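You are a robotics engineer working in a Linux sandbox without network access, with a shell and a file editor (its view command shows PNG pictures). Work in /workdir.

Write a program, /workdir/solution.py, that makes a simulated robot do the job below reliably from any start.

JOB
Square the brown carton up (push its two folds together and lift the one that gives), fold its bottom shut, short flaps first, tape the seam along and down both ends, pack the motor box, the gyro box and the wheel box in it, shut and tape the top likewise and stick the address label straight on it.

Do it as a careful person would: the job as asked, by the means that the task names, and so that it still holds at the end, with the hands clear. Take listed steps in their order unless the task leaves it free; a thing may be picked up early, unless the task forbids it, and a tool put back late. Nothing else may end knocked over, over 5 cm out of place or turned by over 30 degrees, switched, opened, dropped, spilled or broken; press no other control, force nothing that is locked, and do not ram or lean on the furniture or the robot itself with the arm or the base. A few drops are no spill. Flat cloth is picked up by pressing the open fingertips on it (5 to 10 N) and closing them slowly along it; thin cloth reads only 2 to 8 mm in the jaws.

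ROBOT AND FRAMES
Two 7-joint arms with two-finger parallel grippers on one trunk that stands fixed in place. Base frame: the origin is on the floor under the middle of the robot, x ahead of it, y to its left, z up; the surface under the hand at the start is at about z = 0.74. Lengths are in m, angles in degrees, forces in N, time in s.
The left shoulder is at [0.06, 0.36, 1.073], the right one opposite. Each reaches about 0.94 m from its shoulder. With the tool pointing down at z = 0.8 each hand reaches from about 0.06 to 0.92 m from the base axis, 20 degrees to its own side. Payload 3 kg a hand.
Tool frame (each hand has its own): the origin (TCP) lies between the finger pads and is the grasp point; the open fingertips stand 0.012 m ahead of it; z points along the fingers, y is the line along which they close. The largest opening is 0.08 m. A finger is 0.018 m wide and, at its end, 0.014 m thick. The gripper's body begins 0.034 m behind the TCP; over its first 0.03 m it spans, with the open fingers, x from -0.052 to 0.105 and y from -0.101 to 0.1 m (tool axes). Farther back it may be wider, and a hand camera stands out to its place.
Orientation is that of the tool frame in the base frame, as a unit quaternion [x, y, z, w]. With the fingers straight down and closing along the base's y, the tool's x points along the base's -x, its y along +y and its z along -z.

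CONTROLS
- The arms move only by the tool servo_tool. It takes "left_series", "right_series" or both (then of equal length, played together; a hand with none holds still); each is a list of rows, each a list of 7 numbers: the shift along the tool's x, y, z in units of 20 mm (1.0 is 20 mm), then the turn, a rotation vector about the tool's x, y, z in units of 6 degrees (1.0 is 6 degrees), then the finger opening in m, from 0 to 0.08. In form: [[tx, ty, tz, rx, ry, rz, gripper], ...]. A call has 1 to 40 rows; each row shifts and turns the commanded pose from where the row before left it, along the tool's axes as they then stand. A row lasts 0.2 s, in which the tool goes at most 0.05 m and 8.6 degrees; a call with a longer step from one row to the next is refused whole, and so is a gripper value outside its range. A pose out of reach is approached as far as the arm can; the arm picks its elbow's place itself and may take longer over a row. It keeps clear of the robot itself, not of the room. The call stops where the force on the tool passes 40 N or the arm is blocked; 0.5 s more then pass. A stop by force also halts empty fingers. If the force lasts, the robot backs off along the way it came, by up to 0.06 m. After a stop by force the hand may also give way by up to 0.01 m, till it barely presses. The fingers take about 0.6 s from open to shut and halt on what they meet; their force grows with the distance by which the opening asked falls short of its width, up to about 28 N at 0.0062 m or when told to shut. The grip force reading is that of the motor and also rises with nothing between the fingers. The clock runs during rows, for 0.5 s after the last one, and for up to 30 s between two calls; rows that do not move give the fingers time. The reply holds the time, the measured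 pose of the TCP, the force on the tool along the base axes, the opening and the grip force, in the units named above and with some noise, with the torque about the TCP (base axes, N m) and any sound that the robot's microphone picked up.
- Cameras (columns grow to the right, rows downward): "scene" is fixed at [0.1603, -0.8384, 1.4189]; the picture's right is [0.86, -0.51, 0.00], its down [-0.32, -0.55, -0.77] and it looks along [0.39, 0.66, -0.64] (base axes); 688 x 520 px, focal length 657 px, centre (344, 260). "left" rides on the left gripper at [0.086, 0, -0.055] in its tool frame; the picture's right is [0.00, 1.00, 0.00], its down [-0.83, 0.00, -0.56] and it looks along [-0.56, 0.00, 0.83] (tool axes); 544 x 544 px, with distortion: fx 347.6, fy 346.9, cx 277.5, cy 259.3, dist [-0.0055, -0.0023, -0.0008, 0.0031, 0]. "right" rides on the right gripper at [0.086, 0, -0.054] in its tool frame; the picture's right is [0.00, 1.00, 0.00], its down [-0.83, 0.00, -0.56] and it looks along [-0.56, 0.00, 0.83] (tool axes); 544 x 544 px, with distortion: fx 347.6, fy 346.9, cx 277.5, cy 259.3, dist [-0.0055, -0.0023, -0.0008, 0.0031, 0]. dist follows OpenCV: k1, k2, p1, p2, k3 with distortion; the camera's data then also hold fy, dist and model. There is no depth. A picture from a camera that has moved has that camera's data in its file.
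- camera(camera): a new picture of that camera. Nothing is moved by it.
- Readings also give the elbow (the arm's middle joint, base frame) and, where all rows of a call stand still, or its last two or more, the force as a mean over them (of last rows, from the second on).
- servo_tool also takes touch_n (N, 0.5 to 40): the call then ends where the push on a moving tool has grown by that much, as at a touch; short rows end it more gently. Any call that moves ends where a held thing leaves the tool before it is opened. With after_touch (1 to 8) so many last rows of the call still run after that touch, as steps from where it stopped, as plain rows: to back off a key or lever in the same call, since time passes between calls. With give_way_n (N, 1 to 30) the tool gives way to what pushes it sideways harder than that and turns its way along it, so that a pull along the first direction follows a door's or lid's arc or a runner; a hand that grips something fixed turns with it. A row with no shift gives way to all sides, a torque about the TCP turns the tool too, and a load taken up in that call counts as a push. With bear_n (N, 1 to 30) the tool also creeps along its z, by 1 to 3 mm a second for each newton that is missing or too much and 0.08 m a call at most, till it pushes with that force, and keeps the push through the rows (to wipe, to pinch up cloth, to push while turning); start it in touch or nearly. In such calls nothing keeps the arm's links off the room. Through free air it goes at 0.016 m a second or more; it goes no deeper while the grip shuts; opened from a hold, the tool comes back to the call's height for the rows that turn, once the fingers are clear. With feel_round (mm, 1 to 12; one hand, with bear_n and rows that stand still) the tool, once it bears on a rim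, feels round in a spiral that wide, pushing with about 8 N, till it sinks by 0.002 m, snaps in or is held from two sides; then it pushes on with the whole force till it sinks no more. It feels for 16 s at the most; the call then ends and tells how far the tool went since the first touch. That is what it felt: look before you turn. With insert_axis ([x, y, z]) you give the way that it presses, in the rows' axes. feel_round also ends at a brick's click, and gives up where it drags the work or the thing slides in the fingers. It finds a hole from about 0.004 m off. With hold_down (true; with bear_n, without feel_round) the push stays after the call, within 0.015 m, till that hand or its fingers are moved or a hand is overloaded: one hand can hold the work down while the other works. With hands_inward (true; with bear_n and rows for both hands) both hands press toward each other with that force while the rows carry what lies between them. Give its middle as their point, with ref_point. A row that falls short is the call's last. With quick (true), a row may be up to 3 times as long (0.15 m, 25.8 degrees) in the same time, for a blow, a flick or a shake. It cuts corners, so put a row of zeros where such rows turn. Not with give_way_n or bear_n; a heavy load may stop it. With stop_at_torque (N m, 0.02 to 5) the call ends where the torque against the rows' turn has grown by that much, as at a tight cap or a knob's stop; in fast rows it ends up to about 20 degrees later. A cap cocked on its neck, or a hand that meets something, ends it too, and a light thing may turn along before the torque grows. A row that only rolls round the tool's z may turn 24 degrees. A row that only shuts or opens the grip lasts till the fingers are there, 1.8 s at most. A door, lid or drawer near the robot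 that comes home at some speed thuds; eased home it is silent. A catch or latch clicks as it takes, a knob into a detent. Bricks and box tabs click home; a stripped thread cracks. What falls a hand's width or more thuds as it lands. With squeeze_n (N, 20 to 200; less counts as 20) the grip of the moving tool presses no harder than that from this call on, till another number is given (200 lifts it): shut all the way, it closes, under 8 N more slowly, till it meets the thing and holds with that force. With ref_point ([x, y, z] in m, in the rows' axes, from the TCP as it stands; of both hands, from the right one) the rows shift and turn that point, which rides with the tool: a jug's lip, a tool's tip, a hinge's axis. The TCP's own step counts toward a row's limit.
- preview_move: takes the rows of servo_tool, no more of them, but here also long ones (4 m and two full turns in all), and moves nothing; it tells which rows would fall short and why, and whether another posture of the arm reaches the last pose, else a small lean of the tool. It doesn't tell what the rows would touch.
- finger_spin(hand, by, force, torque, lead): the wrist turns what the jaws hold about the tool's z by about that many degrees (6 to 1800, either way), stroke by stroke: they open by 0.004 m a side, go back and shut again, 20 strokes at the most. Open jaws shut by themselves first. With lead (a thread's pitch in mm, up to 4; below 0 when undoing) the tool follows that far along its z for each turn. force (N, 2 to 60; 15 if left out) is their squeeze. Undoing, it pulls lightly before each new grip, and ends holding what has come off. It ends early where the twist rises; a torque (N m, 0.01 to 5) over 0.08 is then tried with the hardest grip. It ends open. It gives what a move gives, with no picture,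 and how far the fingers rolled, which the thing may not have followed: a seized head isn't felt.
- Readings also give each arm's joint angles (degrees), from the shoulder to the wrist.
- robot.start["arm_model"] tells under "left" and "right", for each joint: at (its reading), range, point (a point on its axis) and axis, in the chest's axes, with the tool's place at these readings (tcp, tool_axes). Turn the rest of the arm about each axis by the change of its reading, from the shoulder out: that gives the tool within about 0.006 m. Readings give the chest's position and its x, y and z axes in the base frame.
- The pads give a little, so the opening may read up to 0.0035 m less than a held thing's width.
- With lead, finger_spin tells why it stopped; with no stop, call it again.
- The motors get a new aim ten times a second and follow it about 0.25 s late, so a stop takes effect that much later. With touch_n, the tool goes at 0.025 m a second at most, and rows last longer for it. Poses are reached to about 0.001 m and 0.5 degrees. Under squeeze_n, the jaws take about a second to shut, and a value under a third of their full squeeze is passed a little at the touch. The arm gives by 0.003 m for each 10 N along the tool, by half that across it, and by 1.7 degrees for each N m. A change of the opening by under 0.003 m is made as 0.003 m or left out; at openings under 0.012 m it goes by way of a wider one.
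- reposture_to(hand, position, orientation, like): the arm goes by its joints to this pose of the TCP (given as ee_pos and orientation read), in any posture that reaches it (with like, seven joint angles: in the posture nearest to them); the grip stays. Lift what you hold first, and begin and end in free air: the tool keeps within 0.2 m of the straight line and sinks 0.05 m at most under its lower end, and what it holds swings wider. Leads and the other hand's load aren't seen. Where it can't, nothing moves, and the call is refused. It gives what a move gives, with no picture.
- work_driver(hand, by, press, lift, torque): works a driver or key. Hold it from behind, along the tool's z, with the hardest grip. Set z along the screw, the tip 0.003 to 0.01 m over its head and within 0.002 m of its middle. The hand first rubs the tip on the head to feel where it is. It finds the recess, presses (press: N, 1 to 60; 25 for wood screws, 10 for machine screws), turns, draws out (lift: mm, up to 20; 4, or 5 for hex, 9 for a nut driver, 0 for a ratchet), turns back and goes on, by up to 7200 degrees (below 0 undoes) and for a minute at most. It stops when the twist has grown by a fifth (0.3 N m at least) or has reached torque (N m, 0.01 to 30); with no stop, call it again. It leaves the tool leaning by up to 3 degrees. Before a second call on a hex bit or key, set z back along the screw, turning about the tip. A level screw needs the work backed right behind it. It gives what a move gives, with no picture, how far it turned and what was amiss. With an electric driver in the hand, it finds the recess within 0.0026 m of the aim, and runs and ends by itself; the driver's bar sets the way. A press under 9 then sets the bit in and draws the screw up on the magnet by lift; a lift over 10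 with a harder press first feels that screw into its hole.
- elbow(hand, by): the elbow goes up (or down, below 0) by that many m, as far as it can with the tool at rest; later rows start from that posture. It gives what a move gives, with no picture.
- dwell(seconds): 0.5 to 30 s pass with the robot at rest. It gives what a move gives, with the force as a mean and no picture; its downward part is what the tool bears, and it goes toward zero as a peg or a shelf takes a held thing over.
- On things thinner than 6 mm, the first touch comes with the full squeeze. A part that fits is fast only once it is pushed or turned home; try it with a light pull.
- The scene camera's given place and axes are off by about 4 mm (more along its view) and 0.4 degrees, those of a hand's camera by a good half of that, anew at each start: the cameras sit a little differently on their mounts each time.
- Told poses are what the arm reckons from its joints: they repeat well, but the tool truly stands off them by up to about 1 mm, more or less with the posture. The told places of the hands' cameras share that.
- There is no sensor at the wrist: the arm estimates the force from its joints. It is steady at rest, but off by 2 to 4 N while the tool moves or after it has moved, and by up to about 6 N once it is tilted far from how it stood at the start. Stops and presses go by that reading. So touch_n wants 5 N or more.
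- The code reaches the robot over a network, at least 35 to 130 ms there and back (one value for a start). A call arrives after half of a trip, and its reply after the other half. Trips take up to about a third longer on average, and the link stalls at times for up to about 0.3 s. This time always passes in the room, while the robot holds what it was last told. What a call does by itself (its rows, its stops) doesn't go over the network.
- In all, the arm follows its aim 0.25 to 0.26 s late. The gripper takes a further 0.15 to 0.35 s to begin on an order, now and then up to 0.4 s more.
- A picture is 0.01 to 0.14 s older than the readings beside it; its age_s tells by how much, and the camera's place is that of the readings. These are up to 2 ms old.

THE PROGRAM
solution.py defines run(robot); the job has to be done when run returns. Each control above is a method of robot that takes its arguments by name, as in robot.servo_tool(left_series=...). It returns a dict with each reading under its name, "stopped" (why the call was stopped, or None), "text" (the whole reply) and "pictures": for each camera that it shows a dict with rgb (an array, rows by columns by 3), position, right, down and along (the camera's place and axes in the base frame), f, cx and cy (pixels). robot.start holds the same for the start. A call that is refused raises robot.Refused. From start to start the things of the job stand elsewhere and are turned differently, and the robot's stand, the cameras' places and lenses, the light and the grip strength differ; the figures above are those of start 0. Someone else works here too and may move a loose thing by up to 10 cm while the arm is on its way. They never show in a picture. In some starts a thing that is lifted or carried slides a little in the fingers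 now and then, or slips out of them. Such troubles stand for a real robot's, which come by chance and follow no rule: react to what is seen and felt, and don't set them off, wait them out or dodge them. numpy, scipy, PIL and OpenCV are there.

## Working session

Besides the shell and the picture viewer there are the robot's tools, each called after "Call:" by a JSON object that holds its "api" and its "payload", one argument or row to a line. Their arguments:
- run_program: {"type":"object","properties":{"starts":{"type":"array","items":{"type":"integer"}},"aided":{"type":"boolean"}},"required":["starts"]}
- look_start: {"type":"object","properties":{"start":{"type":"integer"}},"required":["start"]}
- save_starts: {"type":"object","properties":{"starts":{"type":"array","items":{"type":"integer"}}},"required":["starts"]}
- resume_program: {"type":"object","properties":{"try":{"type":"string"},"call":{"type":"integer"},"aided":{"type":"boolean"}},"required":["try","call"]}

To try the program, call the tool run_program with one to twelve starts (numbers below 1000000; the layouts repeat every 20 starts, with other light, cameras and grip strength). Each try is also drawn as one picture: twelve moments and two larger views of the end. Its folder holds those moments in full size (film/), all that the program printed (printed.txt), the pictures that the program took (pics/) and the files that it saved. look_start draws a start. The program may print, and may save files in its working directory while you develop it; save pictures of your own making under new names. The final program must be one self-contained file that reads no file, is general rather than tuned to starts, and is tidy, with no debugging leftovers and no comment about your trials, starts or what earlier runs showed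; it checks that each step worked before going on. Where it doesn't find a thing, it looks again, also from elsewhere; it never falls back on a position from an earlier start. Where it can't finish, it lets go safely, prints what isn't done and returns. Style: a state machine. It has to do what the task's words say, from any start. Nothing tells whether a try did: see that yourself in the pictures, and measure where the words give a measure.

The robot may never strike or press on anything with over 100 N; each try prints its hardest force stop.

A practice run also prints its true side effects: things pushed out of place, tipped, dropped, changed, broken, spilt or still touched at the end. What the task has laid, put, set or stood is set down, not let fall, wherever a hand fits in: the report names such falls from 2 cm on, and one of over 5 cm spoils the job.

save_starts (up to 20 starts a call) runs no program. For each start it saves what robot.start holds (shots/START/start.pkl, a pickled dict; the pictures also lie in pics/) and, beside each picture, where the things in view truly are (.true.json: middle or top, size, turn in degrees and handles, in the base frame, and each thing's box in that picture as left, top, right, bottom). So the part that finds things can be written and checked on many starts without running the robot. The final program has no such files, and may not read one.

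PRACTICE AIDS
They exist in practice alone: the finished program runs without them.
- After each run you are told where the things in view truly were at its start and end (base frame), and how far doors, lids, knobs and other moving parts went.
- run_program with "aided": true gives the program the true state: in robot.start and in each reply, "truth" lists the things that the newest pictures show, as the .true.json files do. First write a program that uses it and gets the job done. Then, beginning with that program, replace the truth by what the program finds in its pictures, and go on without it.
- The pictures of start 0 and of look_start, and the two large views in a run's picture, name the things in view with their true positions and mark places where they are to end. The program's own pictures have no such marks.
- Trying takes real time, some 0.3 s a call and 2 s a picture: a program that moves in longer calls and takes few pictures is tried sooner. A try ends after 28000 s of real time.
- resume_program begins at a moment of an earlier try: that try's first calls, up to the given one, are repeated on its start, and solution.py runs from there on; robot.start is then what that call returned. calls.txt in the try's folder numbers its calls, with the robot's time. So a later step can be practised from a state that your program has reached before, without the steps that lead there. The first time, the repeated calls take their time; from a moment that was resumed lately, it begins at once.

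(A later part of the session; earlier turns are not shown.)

```bash
cd /workdir; sed -n 400,760p src/f_job.py
```

```text
        arms.park()
        high = carton @ on_short_flaps(-0.018, 0.17 + 0.02 * self.visit)[RIGHT]
        arms.reposture(RIGHT, within_reach(RIGHT, high), ELBOW_OUT)
        self.reach(carton, on_short_flaps(-0.018, 0.1), opening=SHORT_OPENING, height=0)
        with arms.undone_on_trouble():
            self.work(carton, [on_short_flaps(-0.018, 0.052)], step=0.02)
            self.work(carton, [on_short_flaps(*stop) for stop in arc + way], step=0.005)
        arms.dwell(6)
        self.work(carton, [on_short_flaps(*stop) for stop in way[::-1]], step=0.008)
        self.work(carton, [on_short_flaps(0.03, 0.055), on_short_flaps(-0.01, 0.1)])
        arms.travel({LEFT: PARK[LEFT]}, height=0)
        self.flaps.update(far=60, near=60)
        return self.fold_long_flaps

    def fold_long_flaps(self):
        arms, carton = self.arms, self.see_carton()
        self.check(self.folded("far", "near"), "a short flap stayed up", self.fold_short_flaps)
        first = max(min(self.flaps["left"], self.flaps["right"], 0) - 14, -85)
        over, beside = on_long_flaps(first, 0.08, 0.018), on_long_flaps(first, 0, 0.018 * ramp(first, -40, -70))
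        sweep = [on_long_flaps(angle) for angle in span(first - 1, 55, 5)]
        arms.park()
        if self.end == "bottom":
            self.reach(carton, over, opening=0.06)
            self.work(carton, [beside], step=0.02)
            self.work(carton, sweep)
        else:
            self.reach(carton, {LEFT: on_both_short_flaps(0.09), RIGHT: over[RIGHT]}, opening=0.08)
            self.work(carton, [{LEFT: on_both_short_flaps(-0.004), RIGHT: beside[RIGHT]}], step=0.008)
            self.work(carton, [{RIGHT: beat[RIGHT]} for beat in sweep])
            way = on_both_short_flaps(0.08).shifted(0.07 * Y), over[LEFT], beside[LEFT]
            self.work(carton, [{LEFT: pose} for pose in way], step=0.015)
            self.work(carton, [{LEFT: beat[LEFT]} for beat in sweep])
        self.flaps.update(left=50, right=50)
        self.work(carton, [on_long_flaps(angle) for angle in span(55, 92, 5)])
        arms.dwell(4)
        self.work(carton, [on_long_flaps(angle) for angle in span(92, 30, 10)] + [on_long_flaps(25, 0.08)])
        return self.hold_shut

    # -- states: taping an end

    def hold_shut(self):
        """Holds the long flaps down with the left hand, and looks where that has left the carton."""
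        self.flaps.update(left=50, right=50)
        arms, carton = self.arms, self.see_carton()
        self.check(self.folded("left", "right"), "a long flap stayed up", self.fold_long_flaps)
        arms.park()
        self.reach(carton, {LEFT: across_seam(0.08), RIGHT: across_far_end(0.08)}, opening=0.06)
        self.work(carton, [{RIGHT: across_far_end(-0.004)}], step=0.007)
        self.work(carton, [{LEFT: across_seam(-0.012)}], step=0.007)
        view, = self.look({RIGHT: from_the_right(carton)})
        for part in hand_parts(arms.gap(LEFT)):
            view.hide(arms.pose(LEFT)(corners(*part)))
        seen, flaps = find_carton([view], carton, dict.fromkeys(FLAPS, 90))
        self.carton = seen if apart(carton, seen) > 0.009 or carton.angle_to(seen) > 4 else carton.blend(seen, 0.3)
        expect(min(flaps.values()) > 70, "the flaps are not held shut")
        self.done.add(f"fold the {self.end} shut")
        return self.take_gun

    def take_gun(self):
        arms, room = self.arms, self.room
        room.gun = self.see(RIGHT, GUN, room.gun)
        arms.travel({RIGHT: (room.gun @ GUN_GRIP).shifted(0.07 * Z)}, opening=GUN_OPENING)
        room.gun = find_again([self.picture(RIGHT)], GUN, room.gun)
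        room.gun_away, self.fallback = True, self.put_gun_back
        with arms.undone_on_trouble():
            arms.move({RIGHT: [room.gun @ GUN_GRIP]}, step=0.01)
            arms.grip(RIGHT, 0, squeeze_n=FULL_SQUEEZE)
            expect(0.017 < arms.gap(RIGHT) < 0.027, "the tape gun was missed")
            arms.move({RIGHT: gun_raised(room.gun, GUN_GRIP)}, step=0.02)
        return self.tape

    def tape(self):
        arms, carton = self.arms, self.carton
        self.fallback = self.put_gun_back
        start = (LENGTH + BOARD + 0.03, LID + 0.06, 10)
        arms.travel({RIGHT: (carton @ gun_at(0.08, LID + 0.07, 0) @ GUN_GRIP).shifted(-0.18 * carton.R[:, 1])}, height=1.1)
        arms.move({RIGHT: [carton @ gun_at(*start) @ GUN_GRIP]}, step=0.03)
        grip = find_gun_grip(self.picture(RIGHT))
        expect(grip.angle_to(GUN_GRIP) < 7, "the tape gun has tipped in the fingers")
        roller = Roller(arms, carton, grip, start)
        try:
            self.roll_tape_on(roller)
        finally:
            roller.leave()
        return self.put_gun_back

    def roll_tape_on(self, roller):
        """Up the far end, along the seam and down the near end, while the left hand holds the carton."""
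        carton, end, top = self.carton, LENGTH + BOARD, LID
        roller.go((end + 0.028, top - TAIL, FAR_LEAN))
        roller.roll_on_wall(end + ROLLER_RADIUS, top - TAIL, top - 0.026, FAR_LEAN)
        roller.go((end + ROLLER_RADIUS, top - 0.003, 10, roller.lever + 2))
        roller.slid += CREEP * roller.lever
        roller.go((end + ROLLER_RADIUS, top, 12, 3), (end + 0.007, top + 0.013, 15))
        roller.climb(end - 0.009)
        roller.go((end - 0.013, top + 0.0065, 15))
        roller.bear(0.0042)
        roller.go((end - 0.075, top + 0.0065, 15))
        self.work(carton, [{LEFT: across_seam(0.05)}], step=0.015)
        way = [across_seam(0.05).shifted(0.1 * Y), beside_seam(0.04).shifted(0.04 * Y), beside_seam(0.01)]
        self.work(carton, [{LEFT: pose} for pose in way], opening=0.08)
        self.work(carton, [{LEFT: beside_seam(-0.009)}], step=0.005)
        roller.go((-0.03, top + 0.007, -10), (-end + 0.025, top + 0.0055, -38), (-end + 0.012, top + 0.0055, -46))
        roller.bear(0.0046)
        roller.go((-end + 0.002, top + 0.0055, -50), (-end - 0.007, top + 0.009, -55), (-end - 0.017, top + 0.004, -55),
                  (-end - 0.015, top - 0.006, -55), (-end - 0.006, top - 0.01, -55, -1))
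        roller.roll_on_wall(-end - 0.008, top - 0.018, top - TAIL + 0.004, -55)
        roller.cut()

    def put_gun_back(self):
        arms, gun = self.arms, self.room.gun
        if arms.holds(RIGHT):
            arms.travel({RIGHT: gun_raised(gun, GUN_GRIP)[-1]}, height=1.1)
            grip = find_gun_grip(self.picture(RIGHT)) if self.visit < 3 else GUN_GRIP
            way = gun_raised(gun, grip.shifted(-0.008 * X))[::-1]
            arms.move({RIGHT: way[:-2]}, step=0.012)
            arms.move({RIGHT: way[-2:]}, step=0.004, touch_n=15)
            arms.grip(RIGHT, GUN_OPENING)
            arms.shift([RIGHT], 0.08 * Z)
        self.flaps, self.fallback = dict.fromkeys(FLAPS, 90), self.find_gun
        arms.park([LEFT])
        find_again(self.look({RIGHT: above(gun(ROLL))}), GUN, gun, 0.03)
        self.room.gun_away = False
        return self.check_tape

    def find_gun(self):
        """Looks for the gun that has slipped away, and brings it a step nearer to lying in its place."""
        room, shapes = self.room, {rest: fallen_gun_shape(rest) for rest in GUN_RESTS}
        rest, gun = self.search(GUN.name, shapes, (room.right - 0.15, 0))
        lies = gun @ GUN_RESTS[rest]
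        if max(math.dist(lies(point), room.gun(point)) for point in (ORIGIN, ROLL)) < 0.035 and lies.angle_to(room.gun) < 20:
            room.gun, room.gun_away = lies, False
            return self.check_tape
        self.check(self.visit < 10, "the tape gun cannot be brought back", self.check_tape)
        shift = room.gun_hemmed_in(rest, gun, self.carton)
        if shift:
            self.drag_gun(shift)
        else:
            self.check(rest in LYING, "the tape gun is out of reach", self.check_tape)
            self.lift_gun(gun @ at_handle_end(rest))
            self.lay_gun_down()
        return self.find_gun

    def drag_gun(self, slide):
        arms, (_, way, touch, opening) = self.arms, slide
        self.reach(way[0].shifted(0.08 * Z), {RIGHT: touch}, opening=opening)
        self.work(way[0].shifted(0.025 * Z), [{RIGHT: touch}], step=0.01)
        self.work(way[0].shifted(-0.015 * Z), [{RIGHT: touch}], step=0.0015, touch_n=6)
        pressing = way[0].inverse() @ arms.aim[RIGHT].shifted(-0.002 * Z)
        arms.persist({RIGHT: [frame @ pressing for frame in way[:1] + between(way)]}, tries=4, step=0.004, bear_n=10)
        arms.settle([RIGHT])

    def lift_gun(self, hand):
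        """Lifts the gun by the end of its handle, so that it swings down between the fingers and hangs above the carton."""
        arms = self.arms
        arms.travel({RIGHT: hand.shifted(0.1 * Z)}, opening=GUN_OPENING)
        arms.move({RIGHT: [hand]}, step=0.01)
        arms.grip(RIGHT, 0, squeeze_n=LIGHT_SQUEEZE)
        expect(arms.holds(RIGHT), "the tape gun was missed")
        rises = 0.2, self.carton.p[2] + 0.4 - hand.p[2]
        arms.move({RIGHT: [within_reach(RIGHT, hand.shifted(rise * Z)) for rise in rises]}, step=0.015)

    def lay_gun_down(self):
        """Swings the hanging gun's nose forward, sets it on the table and lowers the handle into its place."""
        arms, home, shifts = self.arms, self.room.gun, laying_down()
        ahead = -shifts[-1][0]
        swing = [within_reach(RIGHT, home @ over_handle_end(ahead, 0.31, lean)) for lean in (30, 55, 30, 0)]
        arms.travel({RIGHT: swing[-1]}, height=arms.aim[RIGHT].p[2])
        arms.move({RIGHT: swing}, turn=5)
        self.work(home, [{RIGHT: over_handle_end(ahead, 0.2, 0)}], touch_n=6)
        rise = arms.aim[RIGHT].p[2] - home.p[2]
        way = [over_handle_end(ahead + x, rise + z, 0) for x, _, z in shifts] + [over_handle_end(0, 0.003, 12)]
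        self.work(home, [{RIGHT: pose} for pose in way], step=0.01)
        arms.grip(RIGHT, GUN_OPENING)

    def check_tape(self):
        carton = self.see_carton()
        taped = any(is_taped([view for viewpoints in facing_ends(carton, attempt) for view in self.look(viewpoints)], carton)
                    for attempt in range(3))
        shut = min(self.flaps.values()) > 70
        self.check(taped and shut, "the tape does not hold the seam from end to end", self.hold_shut)
        self.done.add(f"tape the {self.end}")
        return self.turn_over if self.end == "bottom" else self.take_label

    # -- states: packing

    def turn_over(self):
        arms = self.arms
        carton = self.see_carton() if self.visit > 1 else self.carton
        upright, goal = carton @ twist(Y, 180), self.room.bench("top").way[0].shifted(ON_BOTTOM * Z)
        lifted, high = carton.shifted(0.1 * Z), place(0.53, -0.17, 0.985, 10)
        arms.park()
        arms.reposture(LEFT, upright.shifted(0.17 * Z) @ side_clamp(-25, 0.05)[LEFT], WRIST_ACROSS)
        self.reach(upright.shifted(0.07 * Z), side_clamp(-30, 0.04), opening=0.06, height=0)
        with arms.undone_on_trouble():
            self.work(upright, [side_clamp(-45, 0.02)], step=0.02)
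            self.work(upright, [side_clamp(-45, -0.006)], step=0.004)
            self.carry([pose @ twist(Y, 180) for pose in (lifted, high)], side_clamp(-45, -0.006), step=0.015)
            self.check_clamp()
            self.work(high @ twist(Y, 180), [side_clamp(lean, -0.006) for lean in span(-45, -1, 5)])
            self.carry([high @ twist(Y, angle) for angle in span(-180, 0, 6)], side_clamp(-1, -0.006))
            self.work(high, [side_clamp(lean, -0.006) for lean in span(0, 30, 5)])
            self.check_clamp()
            self.carry([goal.shifted(rise * Z) for rise in (0.13, 0.02)], side_clamp(30, -0.006), step=0.015)
            self.work(goal, [side_clamp(30, -0.006)], step=0.004)
        self.carton, self.flaps, self.end, self.fallback = goal, dict.fromkeys(FLAPS, 0), "top", self.splay
        self.work(goal, [side_clamp(30, 0.02)], step=0.006)
        self.work(goal.shifted(0.16 * Z), [side_clamp(30, 0.06)])
        arms.park()
        return self.splay

    def splay(self):
        """Bends the long top flaps outward, so that a hand fits between them."""
        arms, carton = self.arms, self.see_carton()
        arms.park()
        self.reach(carton, in_long_flaps(16, 0.05), opening=0.06)
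        with arms.undone_on_trouble():
            self.work(carton, [in_long_flaps(16)], step=0.01)
            self.work(carton, [in_long_flaps(angle) for angle in span(16, -85, 6)])
        arms.dwell(5)
        self.flaps.update(left=-47, right=-47)
        self.work(carton, [in_long_flaps(angle) for angle in span(-85, -15, 10)] + [in_long_flaps(-15, 0.07)])
        return self.pack

    def pack(self):
        arms, room, carton = self.arms, self.room, self.see_carton()
        self.check(max(self.flaps["left"], self.flaps["right"]) < -25, "a long flap did not stay open", self.splay)
        name = next(iter(room.boxes))
        size, shape, self.fallback = room.sizes[name], room.box_shape(name), self.find_box
        end = min(self.stacks, key=lambda end: max(self.stacks[end] + size[2], STACK))
        arms.park()
        room.boxes[name] = self.see(LEFT, shape, room.boxes[name])
        shift = self.visit <= 3 and room.box_hemmed_in(name, carton)
        if shift:
            self.shift_box(name, shift)
        arms.travel({LEFT: room.grasp(name, carton)[0].shifted(0.06 * Z)}, opening=size[1] + GRASP_SLACK)
        room.boxes[name] = find_again([self.picture(LEFT)], shape, room.boxes[name])
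        hand, clear = room.grasp(name, carton)
        body = (hand.inverse() @ room.boxes[name])(corners(-size / 2, size / 2))
        with arms.undone_on_trouble():
            arms.move({LEFT: [hand.shifted(0.03 * Z), hand]}, step=0.012)
            arms.grip(LEFT, 0, squeeze_n=BOX_SQUEEZE)
            self.check_width(name, arms.gap(LEFT) + 0.002)
            if clear < SCANT / 2:
                carton, _ = find_carton(self.look({RIGHT: from_the_right(carton)}), carton, self.flaps)
                arms.park([RIGHT])
            arms.travel({LEFT: carton @ in_carton(end, 0.17)}, height=0.96)
            slipped = find_slip(self.picture(LEFT), name, body, [X, Z])(body)
            slid, sunk = (slipped - body)[:, 0].mean(), slipped[:, 2].max() - body[:, 2].max()
            expect(abs(slid) < 0.016 and sunk < 0.02, f"the {name} has slid in the fingers")
            spot, top = carton @ place(end * np.clip(slid, -0.008, 0.008), 0, 0), FLOOR + self.stacks[end] + size[2]
            self.work(spot, [{LEFT: in_carton(end, max(0.06, top + 0.04))}], step=0.02)
            self.work(spot, [{LEFT: in_carton(end, max(top + max(sunk - 0.005, 0), 0.002))}], step=0.005, touch_n=15)
            expect(arms.aim[LEFT].p[2] - carton.p[2] < SHORT_HINGE + sunk, f"the {name} does not go in")
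        arms.grip(LEFT, size[1] + 0.006)
        self.work(spot, [{LEFT: in_carton(end, 0.16)}], step=0.02)
        lies = (carton @ in_carton(end, top + 0.004))(body)
        expect(self.picture(LEFT).shows(name, lies), f"the {name} is not in the carton")
        return self.packed(name, end, size[2])

    def check_width(self, name, felt):
        """A miss may show that the box rests on another face: the jaws shut above it, or feel what seemed its height."""
        length, width, height = self.room.sizes[name]
        if abs(felt - width) > 0.005:
            if height > width:
                self.room.sizes[name], self.fallback = BOXES[name], self.pack
            elif abs(felt - height) < 0.003:
                self.room.sizes[name], self.fallback = vec(length, height, width), self.pack
            raise Trouble(f"the {name} was missed")

    def packed(self, name, end, height):
        del self.room.boxes[name]
        self.stacks[end] += height
        self.done.add(f"pack the {name}")
        return self.pack if self.room.boxes else self.fold_short_flaps

    def find_box(self):
        """Looks for the box that is due; if it has slipped away, it may lie in the carton or on another of its faces."""
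        room, carton = self.room, self.see_carton()
        name = next(iter(room.boxes))
        self.arms.park([LEFT])
        with suppress(Unseen):
            return self.packed(name, find_in_carton(self.look({RIGHT: above(carton.p)}), name, carton), STACK)
        sizes = [vec(*np.delete(BOXES[name], up), BOXES[name][up]) for up in range(3)]
        shapes = {up: box_shape(name, size) for up, size in enumerate(sizes)}
        up, room.boxes[name] = self.search(name, shapes, (room.gun.p[1] + 0.1, room.left))
        room.sizes[name] = sizes[up]
        return self.pack

    # -- states: the label

    def take_label(self):
        """Lifts the label's overhanging end on the lower finger before the jaws shut, so that they don't shove it away."""
        arms, room = self.arms, self.room
        arms.park()
        room.feeder = self.see(LEFT, FEEDER, room.feeder)
        label = find_label([self.picture(LEFT)], room.feeder)
        farthest = (-0.09, 0.2), (-0.08, 0.05), (-0.07, 0), (-0.025, 0), (-0.02, 0.1)
        arms.begin(LEFT, [label @ on_label(x, z, 36) for x, z in farthest], POINTING_AHEAD[min(self.visit - 1, 2):])
        self.work(label, [{LEFT: on_label(-0.075, 0.05, 38)}], opening=0.06)
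        close = find_label([self.picture(LEFT)], room.feeder)
        expect(apart(label, close) < 0.012, "the label has moved")
        label = label.blend(close, 0.5)
        with arms.undone_on_trouble():
            self.work(label, [{LEFT: on_label(-0.065, 0.003, 38)}], opening=0.024, step=0.015)
            self.work(label, [{LEFT: on_label(-0.03, 0.003, 38)}], step=0.006)
        self.work(label, [{LEFT: on_label(-0.031, 0.018, 38)}], step=0.003)
        arms.grip(LEFT, 0)
        self.work(label, [{LEFT: on_label(-0.028, 0.045, 38)}, {LEFT: on_label(-0.02, 0.09, 38)}], step=0.006)
        expect(not self.picture(LEFT).shows("white", label(LABEL / 2 + 0.015 * X)), "the label stayed on the feeder")
        return self.stick_label

    def stick_label(self):
        """Lays the label's free end on the lid."""
        spot = self.carton @ LABEL_ON_CARTON
        self.reach(spot, {LEFT: on_label(-0.011, 0.09, 42)}, height=1.0)
        way = ((-0.011, 0.063, 42), (-0.021, 0.05, 45), (-0.028, 0.035, 49), (-0.0314, 0.021, 52))
        self.work(spot, [{LEFT: on_label(*stop)} for stop in way], step=0.004)
        return self.release_label

    def release_label(self):
        """Holds the label's free end down with the right hand while the left lets go."""
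        arms, spot = self.arms, self.carton @ LABEL_ON_CARTON
        arms.travel({RIGHT: spot @ label_press(0.06, 0.05, 35)}, opening=0.02, height=1.0)
        self.work(spot, [{RIGHT: label_press(0.03, 0.012, 35)}], step=0.01)
        self.work(spot, [{RIGHT: label_press(0.03, -0.004, 35)}], step=0.004)
        arms.grip(LEFT, 0.008)
        self.fallback = self.press_label
        self.work(spot, [{LEFT: on_label(-0.045, 0.024, 52)}, {LEFT: on_label(-0.07, 0.03, 52)}], step=0.004)
        way = on_label(-0.085, 0.05, 52).shifted(0.05 * Y), on_label(-0.085, 0.1, 52).shifted(0.17 * Y)
        self.work(spot, [{LEFT: pose} for pose in way], step=0.02)
        self.work(spot, [{RIGHT: label_press(0.03, 0.03, 35)}], step=0.01)
        return self.press_label

    def press_label(self):
        spot = self.carton @ LABEL_ON_CARTON
        self.arms.park([LEFT])
        self.reach(spot, {RIGHT: label_press(0.033, 0.03)}, opening=0.02, height=0)
        for x in (0.033, 0.011, -0.011, -0.033):
            self.work(spot, [{RIGHT: label_press(x, z)} for z in (0.012, -0.0035, -0.0035, 0.012)], step=0.004)
        self.arms.park()
        return self.check_label

    def check_label(self):
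        spot = self.see_carton() @ LABEL_ON_CARTON
        self.arms.park([LEFT])
        self.fallback = self.take_label
        label = self.seek(lambda attempt: {RIGHT: above(spot.p, attempt)},
                          lambda views: fit_shape(views, STUCK_LABEL, [spot.p], spot.yaw + span(-90, 90, 6)))
        self.check(abs(wrap(label.yaw - spot.yaw, 180)) < 8, "the label is crooked", None)
        self.done.add("stick the label on")
        return None


def run(robot):
    Job(robot).run()
```

```bash
cd /workdir; cat src/d_eyes.py
```

```text
# ---------------------------------------------------------------- seeing

def bridged(image, reach):
    """The image with its gaps filled, where they are at most twice that many pixels wide in some direction."""
    filled = []
    for angle in range(0, 180, 30):
        line, way = np.zeros((2 * reach + 1,) * 2, np.uint8), np.round(reach * vec(cos(angle), sin(angle))).astype(int)
        cv2.line(line, (reach - way).tolist(), (reach + way).tolist(), 1)
        filled.append(cv2.morphologyEx(image, cv2.MORPH_CLOSE, line | line[::-1, ::-1]))
    return np.max(filled, 0)


# How well a pixel's redness, yellowness and brightness suit a colour.
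COLOURS = {
    "card": lambda r, y, b: (ramp(r, 0.04, 0.11) * ramp(y, 0.07, 0.15) * ramp(r, 0.5, 0.42)
                             * np.maximum(ramp(y, 0.52, 0.44), ramp(b, -0.8, -0.65))),
    "red": lambda r, y, b: ramp(r - np.maximum(y, 0), 0.15, 0.3),
    "warm": lambda r, y, b: ramp(r, 0.15, 0.3),
    "motor box": lambda r, y, b: ramp(-r - y, 0.15, 0.27) * ramp(y, 0.03, -0.03),
    "gyro box": lambda r, y, b: (np.maximum(ramp(y - r, 0.12, 0.28), ramp(b, -0.1, 0.05) * ramp(y - r, 0.02, 0.06))
                                 * ramp(r, -0.03, -0.09)),
    "wheel box": lambda r, y, b: (np.maximum(ramp(r, 0.42, 0.5), ramp(r - y / 2, 0.09, 0.15))
                                  * ramp(y, -0.02, 0.03) * ramp(r + b, -0.9, -0.7)),
    "dark": lambda r, y, b: ramp(b, -0.4, -0.6) * ramp(np.abs(r + 0.04), 0.16, 0.1) * ramp(np.abs(y + 0.05), 0.2, 0.13),
    "white": lambda r, y, b: ramp(b, -0.55, -0.35) * ramp(np.hypot(r, y), 0.2, 0.1),
}


def table_tones(tones, rgb):
    """The redness, yellowness and brightness of the white table."""
    red, yellow, bright = tones
    pale = (np.abs(red - 0.05) < 0.14) & (np.abs(yellow - 0.1) < 0.17) & (bright > np.percentile(bright, 97) - 0.5)
    white = pale & (np.max(rgb, 2) < 250)
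    if white.sum() < 2000:
        white = bright >= np.percentile(bright, 90)
    return np.array([np.median(red[white]), np.median(yellow[white]), np.median(bright[pale | white])], np.float32)


class View:
    """A hand camera's picture, with its colours taken relative to the white table."""

    def __init__(self, picture, hand, opening, white=None):
        self.hand = hand
        self.eye = Pose(vec(*picture["position"]), np.column_stack([picture[axis] for axis in ("right", "down", "along")]))
        self.focal, self.centre = vec(picture["f"], picture.get("fy", picture["f"])), vec(picture["cx"], picture["cy"])
        self.dist = vec(*picture.get("dist", [0] * 5))
        light = np.log(cv2.GaussianBlur(np.asarray(picture["rgb"], np.float32), (0, 0), 0.8) + 8)
        tones = np.stack([light[..., 0] - light[..., 1], light[..., 1] - light[..., 2], light[..., 1]])
        self.white = table_tones(tones, picture["rgb"]) if white is None else white
        self.red, self.yellow, self.bright = tones - self.white[:, None, None]
        self.free = np.ones(self.bright.shape, np.uint8)
        finger = corners((-0.013, opening / 2 - 0.003, -0.034), (0.014, opening / 2 + 0.03, 0.016))
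        for part in (finger, finger * vec(1, -1, 1), corners((-0.02, -0.1, -0.04), (0.023, 0.1, -0.033))):
            self.hide(hand(part))
        self.maps = {}

    def hide(self, part):
        """Leaves out what lies behind that convex part."""
        cv2.fillConvexPoly(self.free, cv2.convexHull(self.pixels(part).astype(np.int32)), 0)

    def without_floor(self, front, left):
        """Leaves out what is seen past the table's front and left edges."""
        pixels = np.dstack(np.meshgrid(*map(np.arange, self.free.shape[::-1])))
        rays = np.insert((pixels - self.centre) / self.focal, 2, 1, axis=2) @ self.eye.R.T
        points = self.eye.p + rays * (TABLE - self.eye.p[2]) / np.minimum(rays[..., 2:], -0.01)
        self.free[(points[..., 0] < front) | (points[..., 1] > left)] = 0
        return self

    def correct(self, mount_error):
        self.eye = Pose(self.eye(mount_error), self.eye.R)
        return self

    def votes(self, colour):
        """1 where that colour shows, -1 where it doesn't, 0 behind the fingers."""
        if colour not in self.maps:
            match = COLOURS[colour](self.red, self.yellow, self.bright).astype(np.float32)
            if colour in BOXES:
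                glare = ramp(self.bright, 0.15, 0.3)
                match = np.maximum(bridged(match, int(5.5 / (self.eye.p[2] - TABLE))), glare / 2)
            self.maps[colour] = (2 * match - 1) * self.free
        return self.maps[colour]

    def pixels(self, points):
        local = (points - self.eye.p) @ self.eye.R
        xy = local[..., :2] / np.maximum(local[..., 2:], 0.01)
        k1, k2, p1, p2, _ = self.dist
        r2 = np.minimum((xy ** 2).sum(-1, keepdims=True), 2)
        tangential = vec(p2, p1)
        distorted = xy * (1 + k1 * r2 + k2 * r2 ** 2 + 2 * (xy @ tangential)[..., None]) + r2 * tangential
        return distorted * self.focal + self.centre

    def sample(self, image, points):
        """The image's values at those points; nan where they aren't seen."""
        pixels = self.pixels(points).astype(np.float32)
        rows = pixels.reshape(-1, pixels.shape[-2], 2)
        image = np.where(self.free, image, np.float32("nan"))
        return cv2.remap(image, rows, None, cv2.INTER_LINEAR, borderValue=math.nan).reshape(pixels.shape[:-1])

    def count(self, colour, parts):
        """The sum of the votes within the outline of those convex parts, and the outline's area."""
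        outlines = [self.pixels(part) for part in parts]
        points, size = np.vstack(outlines), self.free.shape[::-1]
        low, high = (np.clip(corner, 0, size).astype(int) for corner in (points.min(0), points.max(0) + 2))
        if (high <= low).any():
            return 0.0, 0
        mask = np.zeros((high - low)[::-1], np.uint8)
        for outline in outlines:
            cv2.fillConvexPoly(mask, cv2.convexHull((16 * (outline - low)).astype(np.int32)), 1, shift=4)
        area = cv2.countNonZero(mask)
        return cv2.mean(self.votes(colour)[low[1]:high[1], low[0]:high[0]], mask)[0] * area, area

    def shows(self, colour, part):
        votes, area = self.count(colour, [part])
        return votes > 0.1 * area


PADS = np.array([[0.002, -0.0445, 0.0004], [0.002, 0.0445, 0.0004]])  # the middles of the dark pads, with the jaws wide open


def find_mount_error(views):
    """How far a camera sits from its told place, in its own axes, by where its views show the pads."""
    view, brightest = views[0], np.max([view.bright for view in views], 0)
    pads, seen = view.hand(PADS), []
    for corner in np.maximum(view.pixels(pads).astype(int) - 75, 0):
        window = brightest[corner[1]:corner[1] + 150, corner[0]:corner[0] + 150]
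        dark = cv2.morphologyEx((window < np.percentile(window, 8) + 0.5).astype(np.uint8), cv2.MORPH_OPEN, np.ones((7, 7)))
        _, _, stats, middles = cv2.connectedComponentsWithStats(dark)
        seen.append(corner + middles[1 + stats[1:, cv2.CC_STAT_AREA].argmax()])
    error = least_squares(lambda shift: (view.pixels(pads - view.eye.R @ shift) - seen).ravel(), ORIGIN, x_scale=0.001).x
    return error if np.linalg.norm(error) < 0.012 else ORIGIN


def plane(xs, ys, z=0.0):
    """Points at that height: rows along x, columns along y."""
    return np.stack(np.meshgrid(xs, ys, [z], indexing="ij"), -1)[:, :, 0]


def mosaic(views, image, xs, ys, z):
    """Each view's image on a level plane."""
    return np.array([view.sample(image(view), plane(xs, ys, z)) for view in views])


def mean_seen(images):
    seen = np.isfinite(images)
    return np.where(seen, images, 0).sum(0) / np.maximum(seen.sum(0), 1)


def spots(views, colour, z, radius, xs, ys, count=3):
    """Where, within those ranges, most of a disc at that height has the colour."""
    step = 0.004
    xs, ys = np.arange(*xs, step), np.arange(*ys, step)
    image = mean_seen(mosaic(views, lambda view: view.votes(colour) + 1, xs, ys, z)).astype(np.float32)
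    size = 2 * round(radius / step) + 1
    disc = cv2.getStructuringElement(cv2.MORPH_ELLIPSE, (size, size)).astype(np.float32)
    image = cv2.filter2D(image, -1, disc, borderType=cv2.BORDER_CONSTANT)
    found, least = [], image.max() / 2
    while len(found) < count and image.max() > least:
        i, j = np.unravel_index(image.argmax(), image.shape)
        found.append(vec(xs[i], ys[j], 0))
        cv2.circle(image, (int(j), int(i)), size, 0, -1)
    return found


def agreement(views, layers):
    """The votes for a model, given as layers of (colour, weight, convex parts), and the most that there could be."""
    counts = [(weight * votes, max(weight, 0) * area) for colour, weight, parts in layers for view in views
              for votes, area in [view.count(colour, parts)]]
    return np.sum(counts, 0)


def fit(views, model, guesses, steps):
    """The model's values that suit the views best, and how well they do (1 at best)."""
    loss = lambda values: -agreement(views, model(*values))[0]
    values = vec(*min(guesses, key=loss))
    for scale in (1, 0.4, 0.12):
        simplex = values + scale * np.vstack([np.zeros(len(values)), np.diag(steps)])
        options = dict(initial_simplex=simplex, maxfev=22 * len(values))
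        values = minimize(loss, values, method="Nelder-Mead", options=options).x
    votes, most = agreement(views, model(*values))
    return values, votes / max(most, 1)


class Shape(NamedTuple):
    """How a rigid thing looks, in its own frame."""
    name: str
    height: float  # of its frame
    layers: list
    mark: np.ndarray  # the middle of a patch in the first layer's colour
    radius: float  # of that patch
    least: float  # agreement by which it counts as found
    period: int = 360
    odds: float = 1.0  # by which it is preferred to other shapes of the same thing


LABEL = corners((-0.045, -0.03, 0), (0.045, 0.03, 0))
LABEL_ON_FEEDER, LABEL_ON_CARTON = place(-0.038, 0, 0), place(0, 0.032, LID)

FLAT = Shape("carton", TABLE, [("card", 1, [corners((-FLAT_LENGTH, -FLAT_WIDTH, 0.002), (FLAT_LENGTH, FLAT_WIDTH, 0.009))])],
             0.01 * Z, 0.12, 0.7, 180)
CORE = ROLL + circle(0.037, 24) + 0.026 * Z
GUN = Shape("tape gun", GUN_HEIGHT, [("red", 1, [HANDLE, CORE])], ROLL + 0.026 * Z, 0.037, 0.5)


def feeder_layers(label):
    """The dark feeder, less the label that lies on it at that pose."""
    return [("dark", 1, [corners((-0.059, -0.06, -0.075), (0.059, 0.06, 0)), label(LABEL)]), ("dark", -2, [label(LABEL)])]


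FEEDER = Shape("label feeder", TABLE + 0.075, feeder_layers(LABEL_ON_FEEDER), -0.025 * Z, 0.06, 0.4)
STUCK_LABEL = Shape("label", ON_BOTTOM + LID, [("white", 2, [LABEL]), ("white", -1, [LABEL + 0.007 * np.sign(LABEL)])],
                    ORIGIN, 0.03, 0.3, 180)


def placed(frame, layers):
    return [(colour, weight, [frame(part) for part in parts]) for colour, weight, parts in layers]


def box_shape(name, size, floor=TABLE):
    """A box with that size along its x, y and z; it most likely rests on a broad face."""
    return Shape(name, floor + size[2] / 2, [(name, 1, [corners(-size / 2, size / 2)])], size / 2 * Z, 0.03, 0.15, 180,
                 1.1 if size.argmin() == 2 else 1)


def fallen_gun_shape(rest):
    """The gun resting that way. On its back, its plate hides most of the roll."""
    roll, red = ROLL_RIMS, [HANDLE]
    if rest == "upright":
        red = [HANDLE, CORE]
    elif rest == "on its back":
        roll, red = roll[roll[:, 1] > 0.038], [np.minimum(HANDLE, 0.013), CORE[CORE[:, 1] > 0.038] * vec(1, 1, -1)]
    mark = vec(*GUN_RESTS[rest](roll.mean(0))[:2], 0.055)
    return Shape("tape gun", TABLE, placed(GUN_RESTS[rest], [("warm", 1, [roll]), ("red", 2, red)]), mark, 0.035, 0.4)


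def fit_shape(views, shape, marks, yaws):
    """The pose of the thing, whose mark is near one of those points."""
    def pose(x, y, yaw):
        return put(shape.mark, vec(x, y, shape.height + shape.mark[2]), turned(Z, wrap(yaw)))

    def model(*values):
        return placed(pose(*values), shape.layers)

    fits = [fit(views, model, [(*mark[:2], yaw) for yaw in yaws], (0.012, 0.012, 8)) for mark in marks]
    values, quality = max(fits, key=lambda fitted: agreement(views, model(*fitted[0]))[0], default=(ORIGIN, 0))
    if quality < shape.least:
        raise Unseen(shape.name)
    return pose(*values)


def find(views, shape, xs, ys):
    """The pose of the thing, wherever within those ranges it is."""
    marks = spots(views, shape.layers[0][0], shape.height + shape.mark[2], shape.radius, xs, ys)
    return fit_shape(views, shape, marks, range(0, shape.period, 6))


def find_near(views, shape, pose, within=0.13):
    x, y, _ = pose(shape.mark)
    return find(views, shape, (x - within, x + within), (y - within, y + within))


def find_again(views, shape, pose, within=0.012):
    """The pose of the thing from close by; it has to be about where it was."""
    found = fit_shape(views, shape, [pose(shape.mark)], [pose.yaw])
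    expect(apart(found, pose) < within and found.angle_to(pose) < 10, f"the {shape.name} has moved")
    return found


def find_likeliest(views, shapes, xs, ys):
    """The key of the shape that suits the views best, and its pose."""
    found = {}
    for key, shape in shapes.items():
        with suppress(Unseen):
            found[key] = find(views, shape, xs, ys)
    if not found:
        raise Unseen(shape.name)
    key = max(found, key=lambda key: shapes[key].odds * agreement(views, placed(found[key], shapes[key].layers))[0])
    return key, found[key]


WORK_X, WORK_Y = (0.2, 0.9), (-0.55, 0.15)


def find_flat(views):
    """The flat carton, its x toward the fold that is farther from the slits in its upper layer."""
    flat = find(views, FLAT, WORK_X, WORK_Y)

    def slit(pose):
        points = plane(np.linspace(-0.04, -0.021, 20), np.r_[-0.1:-0.055:10j, 0.055:0.1:10j], 0.01)
        profiles = np.array([view.sample(view.bright, pose(points)) for view in views])
        return mean_seen(np.ptp(profiles, axis=1).ravel())

    return max((flat, flat @ twist(Z, 180)), key=slit) @ place(-0.003, 0, 0)


def find_table(views):
    """The x of the table's front edge and the y of its left edge."""
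    def edge(values, profile):
        rise = cv2.filter2D(profile, -1, np.sign(np.arange(-3.0, 4))[:, None], borderType=cv2.BORDER_REPLICATE)
        if rise.max() < 1:
            raise Unseen("table's edge")
        return values[rise.argmax()]

    image = lambda xs, ys: mean_seen(mosaic(views, lambda view: (view.votes("white") + 1) / 2, xs, ys, TABLE))
    xs, ys = np.arange(0.2, 0.55, 0.003), np.arange(0.38, 0, -0.003)
    front = edge(xs, np.percentile(image(xs, np.arange(-0.45, 0.1, 0.01)), 80, axis=1))
    return front, edge(ys, np.percentile(image(front + np.arange(0.01, 0.15, 0.005), ys), 70, axis=0))


def find_leaflet(views, front):
    """The middle of the line of shadow at the foot of the leaflet behind the work; its x runs across that line."""
    def shadow(frame, xs, ys):
        bright = np.array([view.sample(view.bright, frame(plane(xs, ys))) for view in views])
        beside = np.minimum(np.roll(bright, 9, 1), np.roll(bright, -3, 1))
        return mean_seen(np.clip(beside - bright, 0, 0.2) * (beside > -0.5))[9:-3]

    xs, frames = np.arange(0.36, 0.6, 0.002), [place(front, -0.2, TABLE, yaw) for yaw in np.arange(-14, 14.1, 0.7)]
    strength = np.array([np.median(shadow(frame, xs, np.arange(-0.12, 0.12, 0.008)), 1) for frame in frames])
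    strong = np.flatnonzero(strength.max(0) > max(0.03, 0.6 * strength.max()))
    if not strong.size:
        raise Unseen("leaflet")
    nearest = strength[:, :strong[0] + 6]
    row, column = np.unravel_index(nearest.argmax(), nearest.shape)
    foot, ys = frames[row] @ place(xs[9 + column], 0, 0), np.arange(0.4, -0.4, -0.005)
    shaded = shadow(foot, np.arange(-0.024, 0.013, 0.002), ys).max(0) > 0.4 * nearest.max()
    covered = np.convolve(shaded, np.ones(round(LEAFLET_WIDTH / 0.005)), "same")
    return foot @ place(0, ys[np.argmax(covered >= covered.max() - 2)], 0)


def find_label(views, feeder):
    """The label's pose, also if it lies askew on the feeder."""
    def model(x, y, yaw, *label):
        return placed(place(x, y, FEEDER.height, yaw), feeder_layers(label_pose(*label)))

    def label_pose(along, across, skew):
        return place(along, across, 0, skew) @ LABEL_ON_FEEDER

    guesses = [(*feeder.p[:2], feeder.yaw - skew * share, 0, 0, skew) for skew in range(-48, 49, 8) for share in (0, 0.5, 1)]
    for _ in range(2):
        values, quality = fit(views, model, guesses, (0.006, 0.006, 5, 0.006, 0.006, 5))
        guesses = [values]
    if quality < FEEDER.least:
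        raise Unseen("label")
    return place(*values[:2], FEEDER.height, values[2]) @ label_pose(*values[3:])


FLAPS = {"far": X, "near": -X, "left": Y, "right": -Y}  # each with the way that its wall faces


def carton_shape(depth, shear, flaps):
    """The body, down to that depth, and the flaps, folded in by those angles."""
    half = vec(LENGTH + BOARD, WIDTH + BOARD, 0)
    parts = [corners(-half - depth * Z, half + LONG_HINGE * Z)]
    for outward, angle in zip(FLAPS.values(), flaps):
        hinge = outward * half + Z * (SHORT_HINGE if outward[0] else LONG_HINGE)
        tip = hinge + FLAP * (Z * cos(angle) - outward * sin(angle))
        side = np.cross(Z, outward) * half
        parts.append(np.array([hinge - side, hinge + side, tip - 0.96 * side, tip + 0.96 * side]))
    return [part + np.outer(np.clip(part[:, 1], -WIDTH, WIDTH), vec(sin(shear), cos(shear) - 1, 0)) for part in parts]


def find_tube(views, guess):
    """The carton lying on its side, and by how much its end walls lean."""
    def model(x, y, yaw, shear):
        frame = place(x, y, ON_SIDE + WIDTH * (cos(shear) - 1), yaw) @ twist(X, 90)
        return [("card", 1, [frame(part) for part in carton_shape(FLAT_WIDTH, shear, [0] * 4)])]

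    starts = [guess.p, *spots(views, "card", ON_SIDE, 0.1, WORK_X, WORK_Y, 1)]
    guesses = [(*start[:2], guess.yaw + by) for start in starts for by in range(-90, 90, 10)]
    fits = [fit(views, model, [(*values, shear) for values in guesses], (0.01, 0.01, 5, 8)) for shear in (0, 60)]
    (x, y, yaw, shear), quality = max(fits, key=lambda fitted: agreement(views, model(*fitted[0]))[0])
    if quality < 0.75:
        raise Unseen("carton")
    return place(x, y, ON_SIDE, TIP_YAW + wrap(yaw - TIP_YAW, 180)), min(shear, 90 - FLAT_ANGLE)


def find_carton(views, guess, flaps):
    """The upright carton and its flaps' angles. An angle that hardly shows in the outline stays as expected."""
    z = guess.p[2]

    def model(angles, x, y, yaw, shear):
        return [("card", 1, [place(x, y, z, yaw)(part) for part in carton_shape(z - TABLE, shear, angles.values())])]

    def merit(angles, values):
        surprise = sum(min((angles[flap] - flaps[flap]) ** 2 / 1600, 1) for flap in FLAPS)
        return agreement(views, model(angles, *values))[0] - 2500 * surprise

    def refined(values):
        angles = flaps
        for steps in (range(-180, 181, 10), range(-8, 9, 2)):
            for flap in FLAPS:
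                trials = [{**angles, flap: angles[flap] + by} for by in steps if abs(angles[flap] + by) <= 90]
                angles = max(trials, key=lambda trial: merit(trial, values))
            values, quality = fit(views, partial(model, angles), [values], (0.004, 0.004, 2, 3))
        return angles, values, quality

    starts = [guess.p, *spots(views, "card", z, 0.08, WORK_X, WORK_Y, 1)]
    guesses = [(*start[:2], guess.yaw + by, 0) for start in starts for by in range(-90, 90, 10)]
    moved, _ = fit(views, partial(model, flaps), guesses, (0.01, 0.01, 5, 3))
    angles, values, quality = max(refined(moved), refined((*guess.p[:2], guess.yaw, 0)), key=lambda found: merit(*found[:2]))
    if quality < 0.55:
        raise Unseen("carton")
    return place(*values[:2], z, values[2]), angles


def find_in_carton(views, name, carton):
    """The end of the open carton (1 is far, -1 near) toward which that box lies in it."""
    shape = box_shape(name, BOXES[name], TABLE + 0.02)._replace(least=0.3)
    x, y, _ = carton.inverse()(find_near(views, shape, carton, LENGTH).p)
    expect(abs(x) < LENGTH and abs(y) < WIDTH, name, Unseen)
    return 1 if x > 0 else -1


def find_slip(view, colour, body, ways):
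    """How far a body, given in the hand's frame, has tipped between the fingers and slid those ways."""
    def slip(pitch, *slides):
        return Pose(np.dot(slides, ways), turned(Y, pitch))

    def model(*values):
        return [(colour, 1, [(view.hand @ slip(*values))(body)])]

    guesses = [(pitch, slide, *[0] * len(ways[1:])) for pitch in range(-40, 41, 5) for slide in (0, -0.008, 0.008)]
    values, quality = fit([view], model, guesses, [3] + [0.003] * len(ways))
    expect(quality > 0.15, "thing in the hand", Unseen)
    return slip(*values)


def find_gun_grip(view):
    """The hand's pose in the frame of the gun, by the well-lit part of the handle."""
    view.hide(view.hand(corners((-0.06, -0.04, -0.012), (0.022, 0.04, -0.012))))
    grip = GUN_GRIP @ Pose(ORIGIN, find_slip(view, "red", GUN_GRIP.inverse()(HANDLE), [Y]).R.T)
    return grip if grip.angle_to(GUN_GRIP) > 1.5 else GUN_GRIP


def tape_shows(views, face, xs):
    """Whether, at each of those x, the middle of a face differs in colour from its two sides in one of the views."""
    strips = [np.linspace(y - 0.009, y + 0.009, 9) for y in (-0.046, 0, 0.046)]
    points = face(plane(xs, np.concatenate(strips)))
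    contrasts = []
    for view in views:
        tones = np.array([view.sample(image, points) for image in (view.red, view.yellow / 2)])
        contrasts.append(np.hypot(*np.median(tones.reshape(2, -1, 3, 9), 3) @ vec(-0.5, 1, -0.5)))
    return (np.array(contrasts) > 0.022).any(0).all()


def is_taped(views, carton):
    """Whether tape runs along the lid and down both ends; the first view faces the far end, the other the near one."""
    ends = [carton @ Pose(outward * (LENGTH + BOARD) + LID * Z, axes(outward, -Z)) for outward in (X, -X)]
    return (tape_shows(views, carton.shifted(LID * Z), np.linspace(-0.085, 0.085, 9))
            and all(tape_shows([view], end, (0.014, 0.022, 0.03)) for view, end in zip(views, ends)))
```

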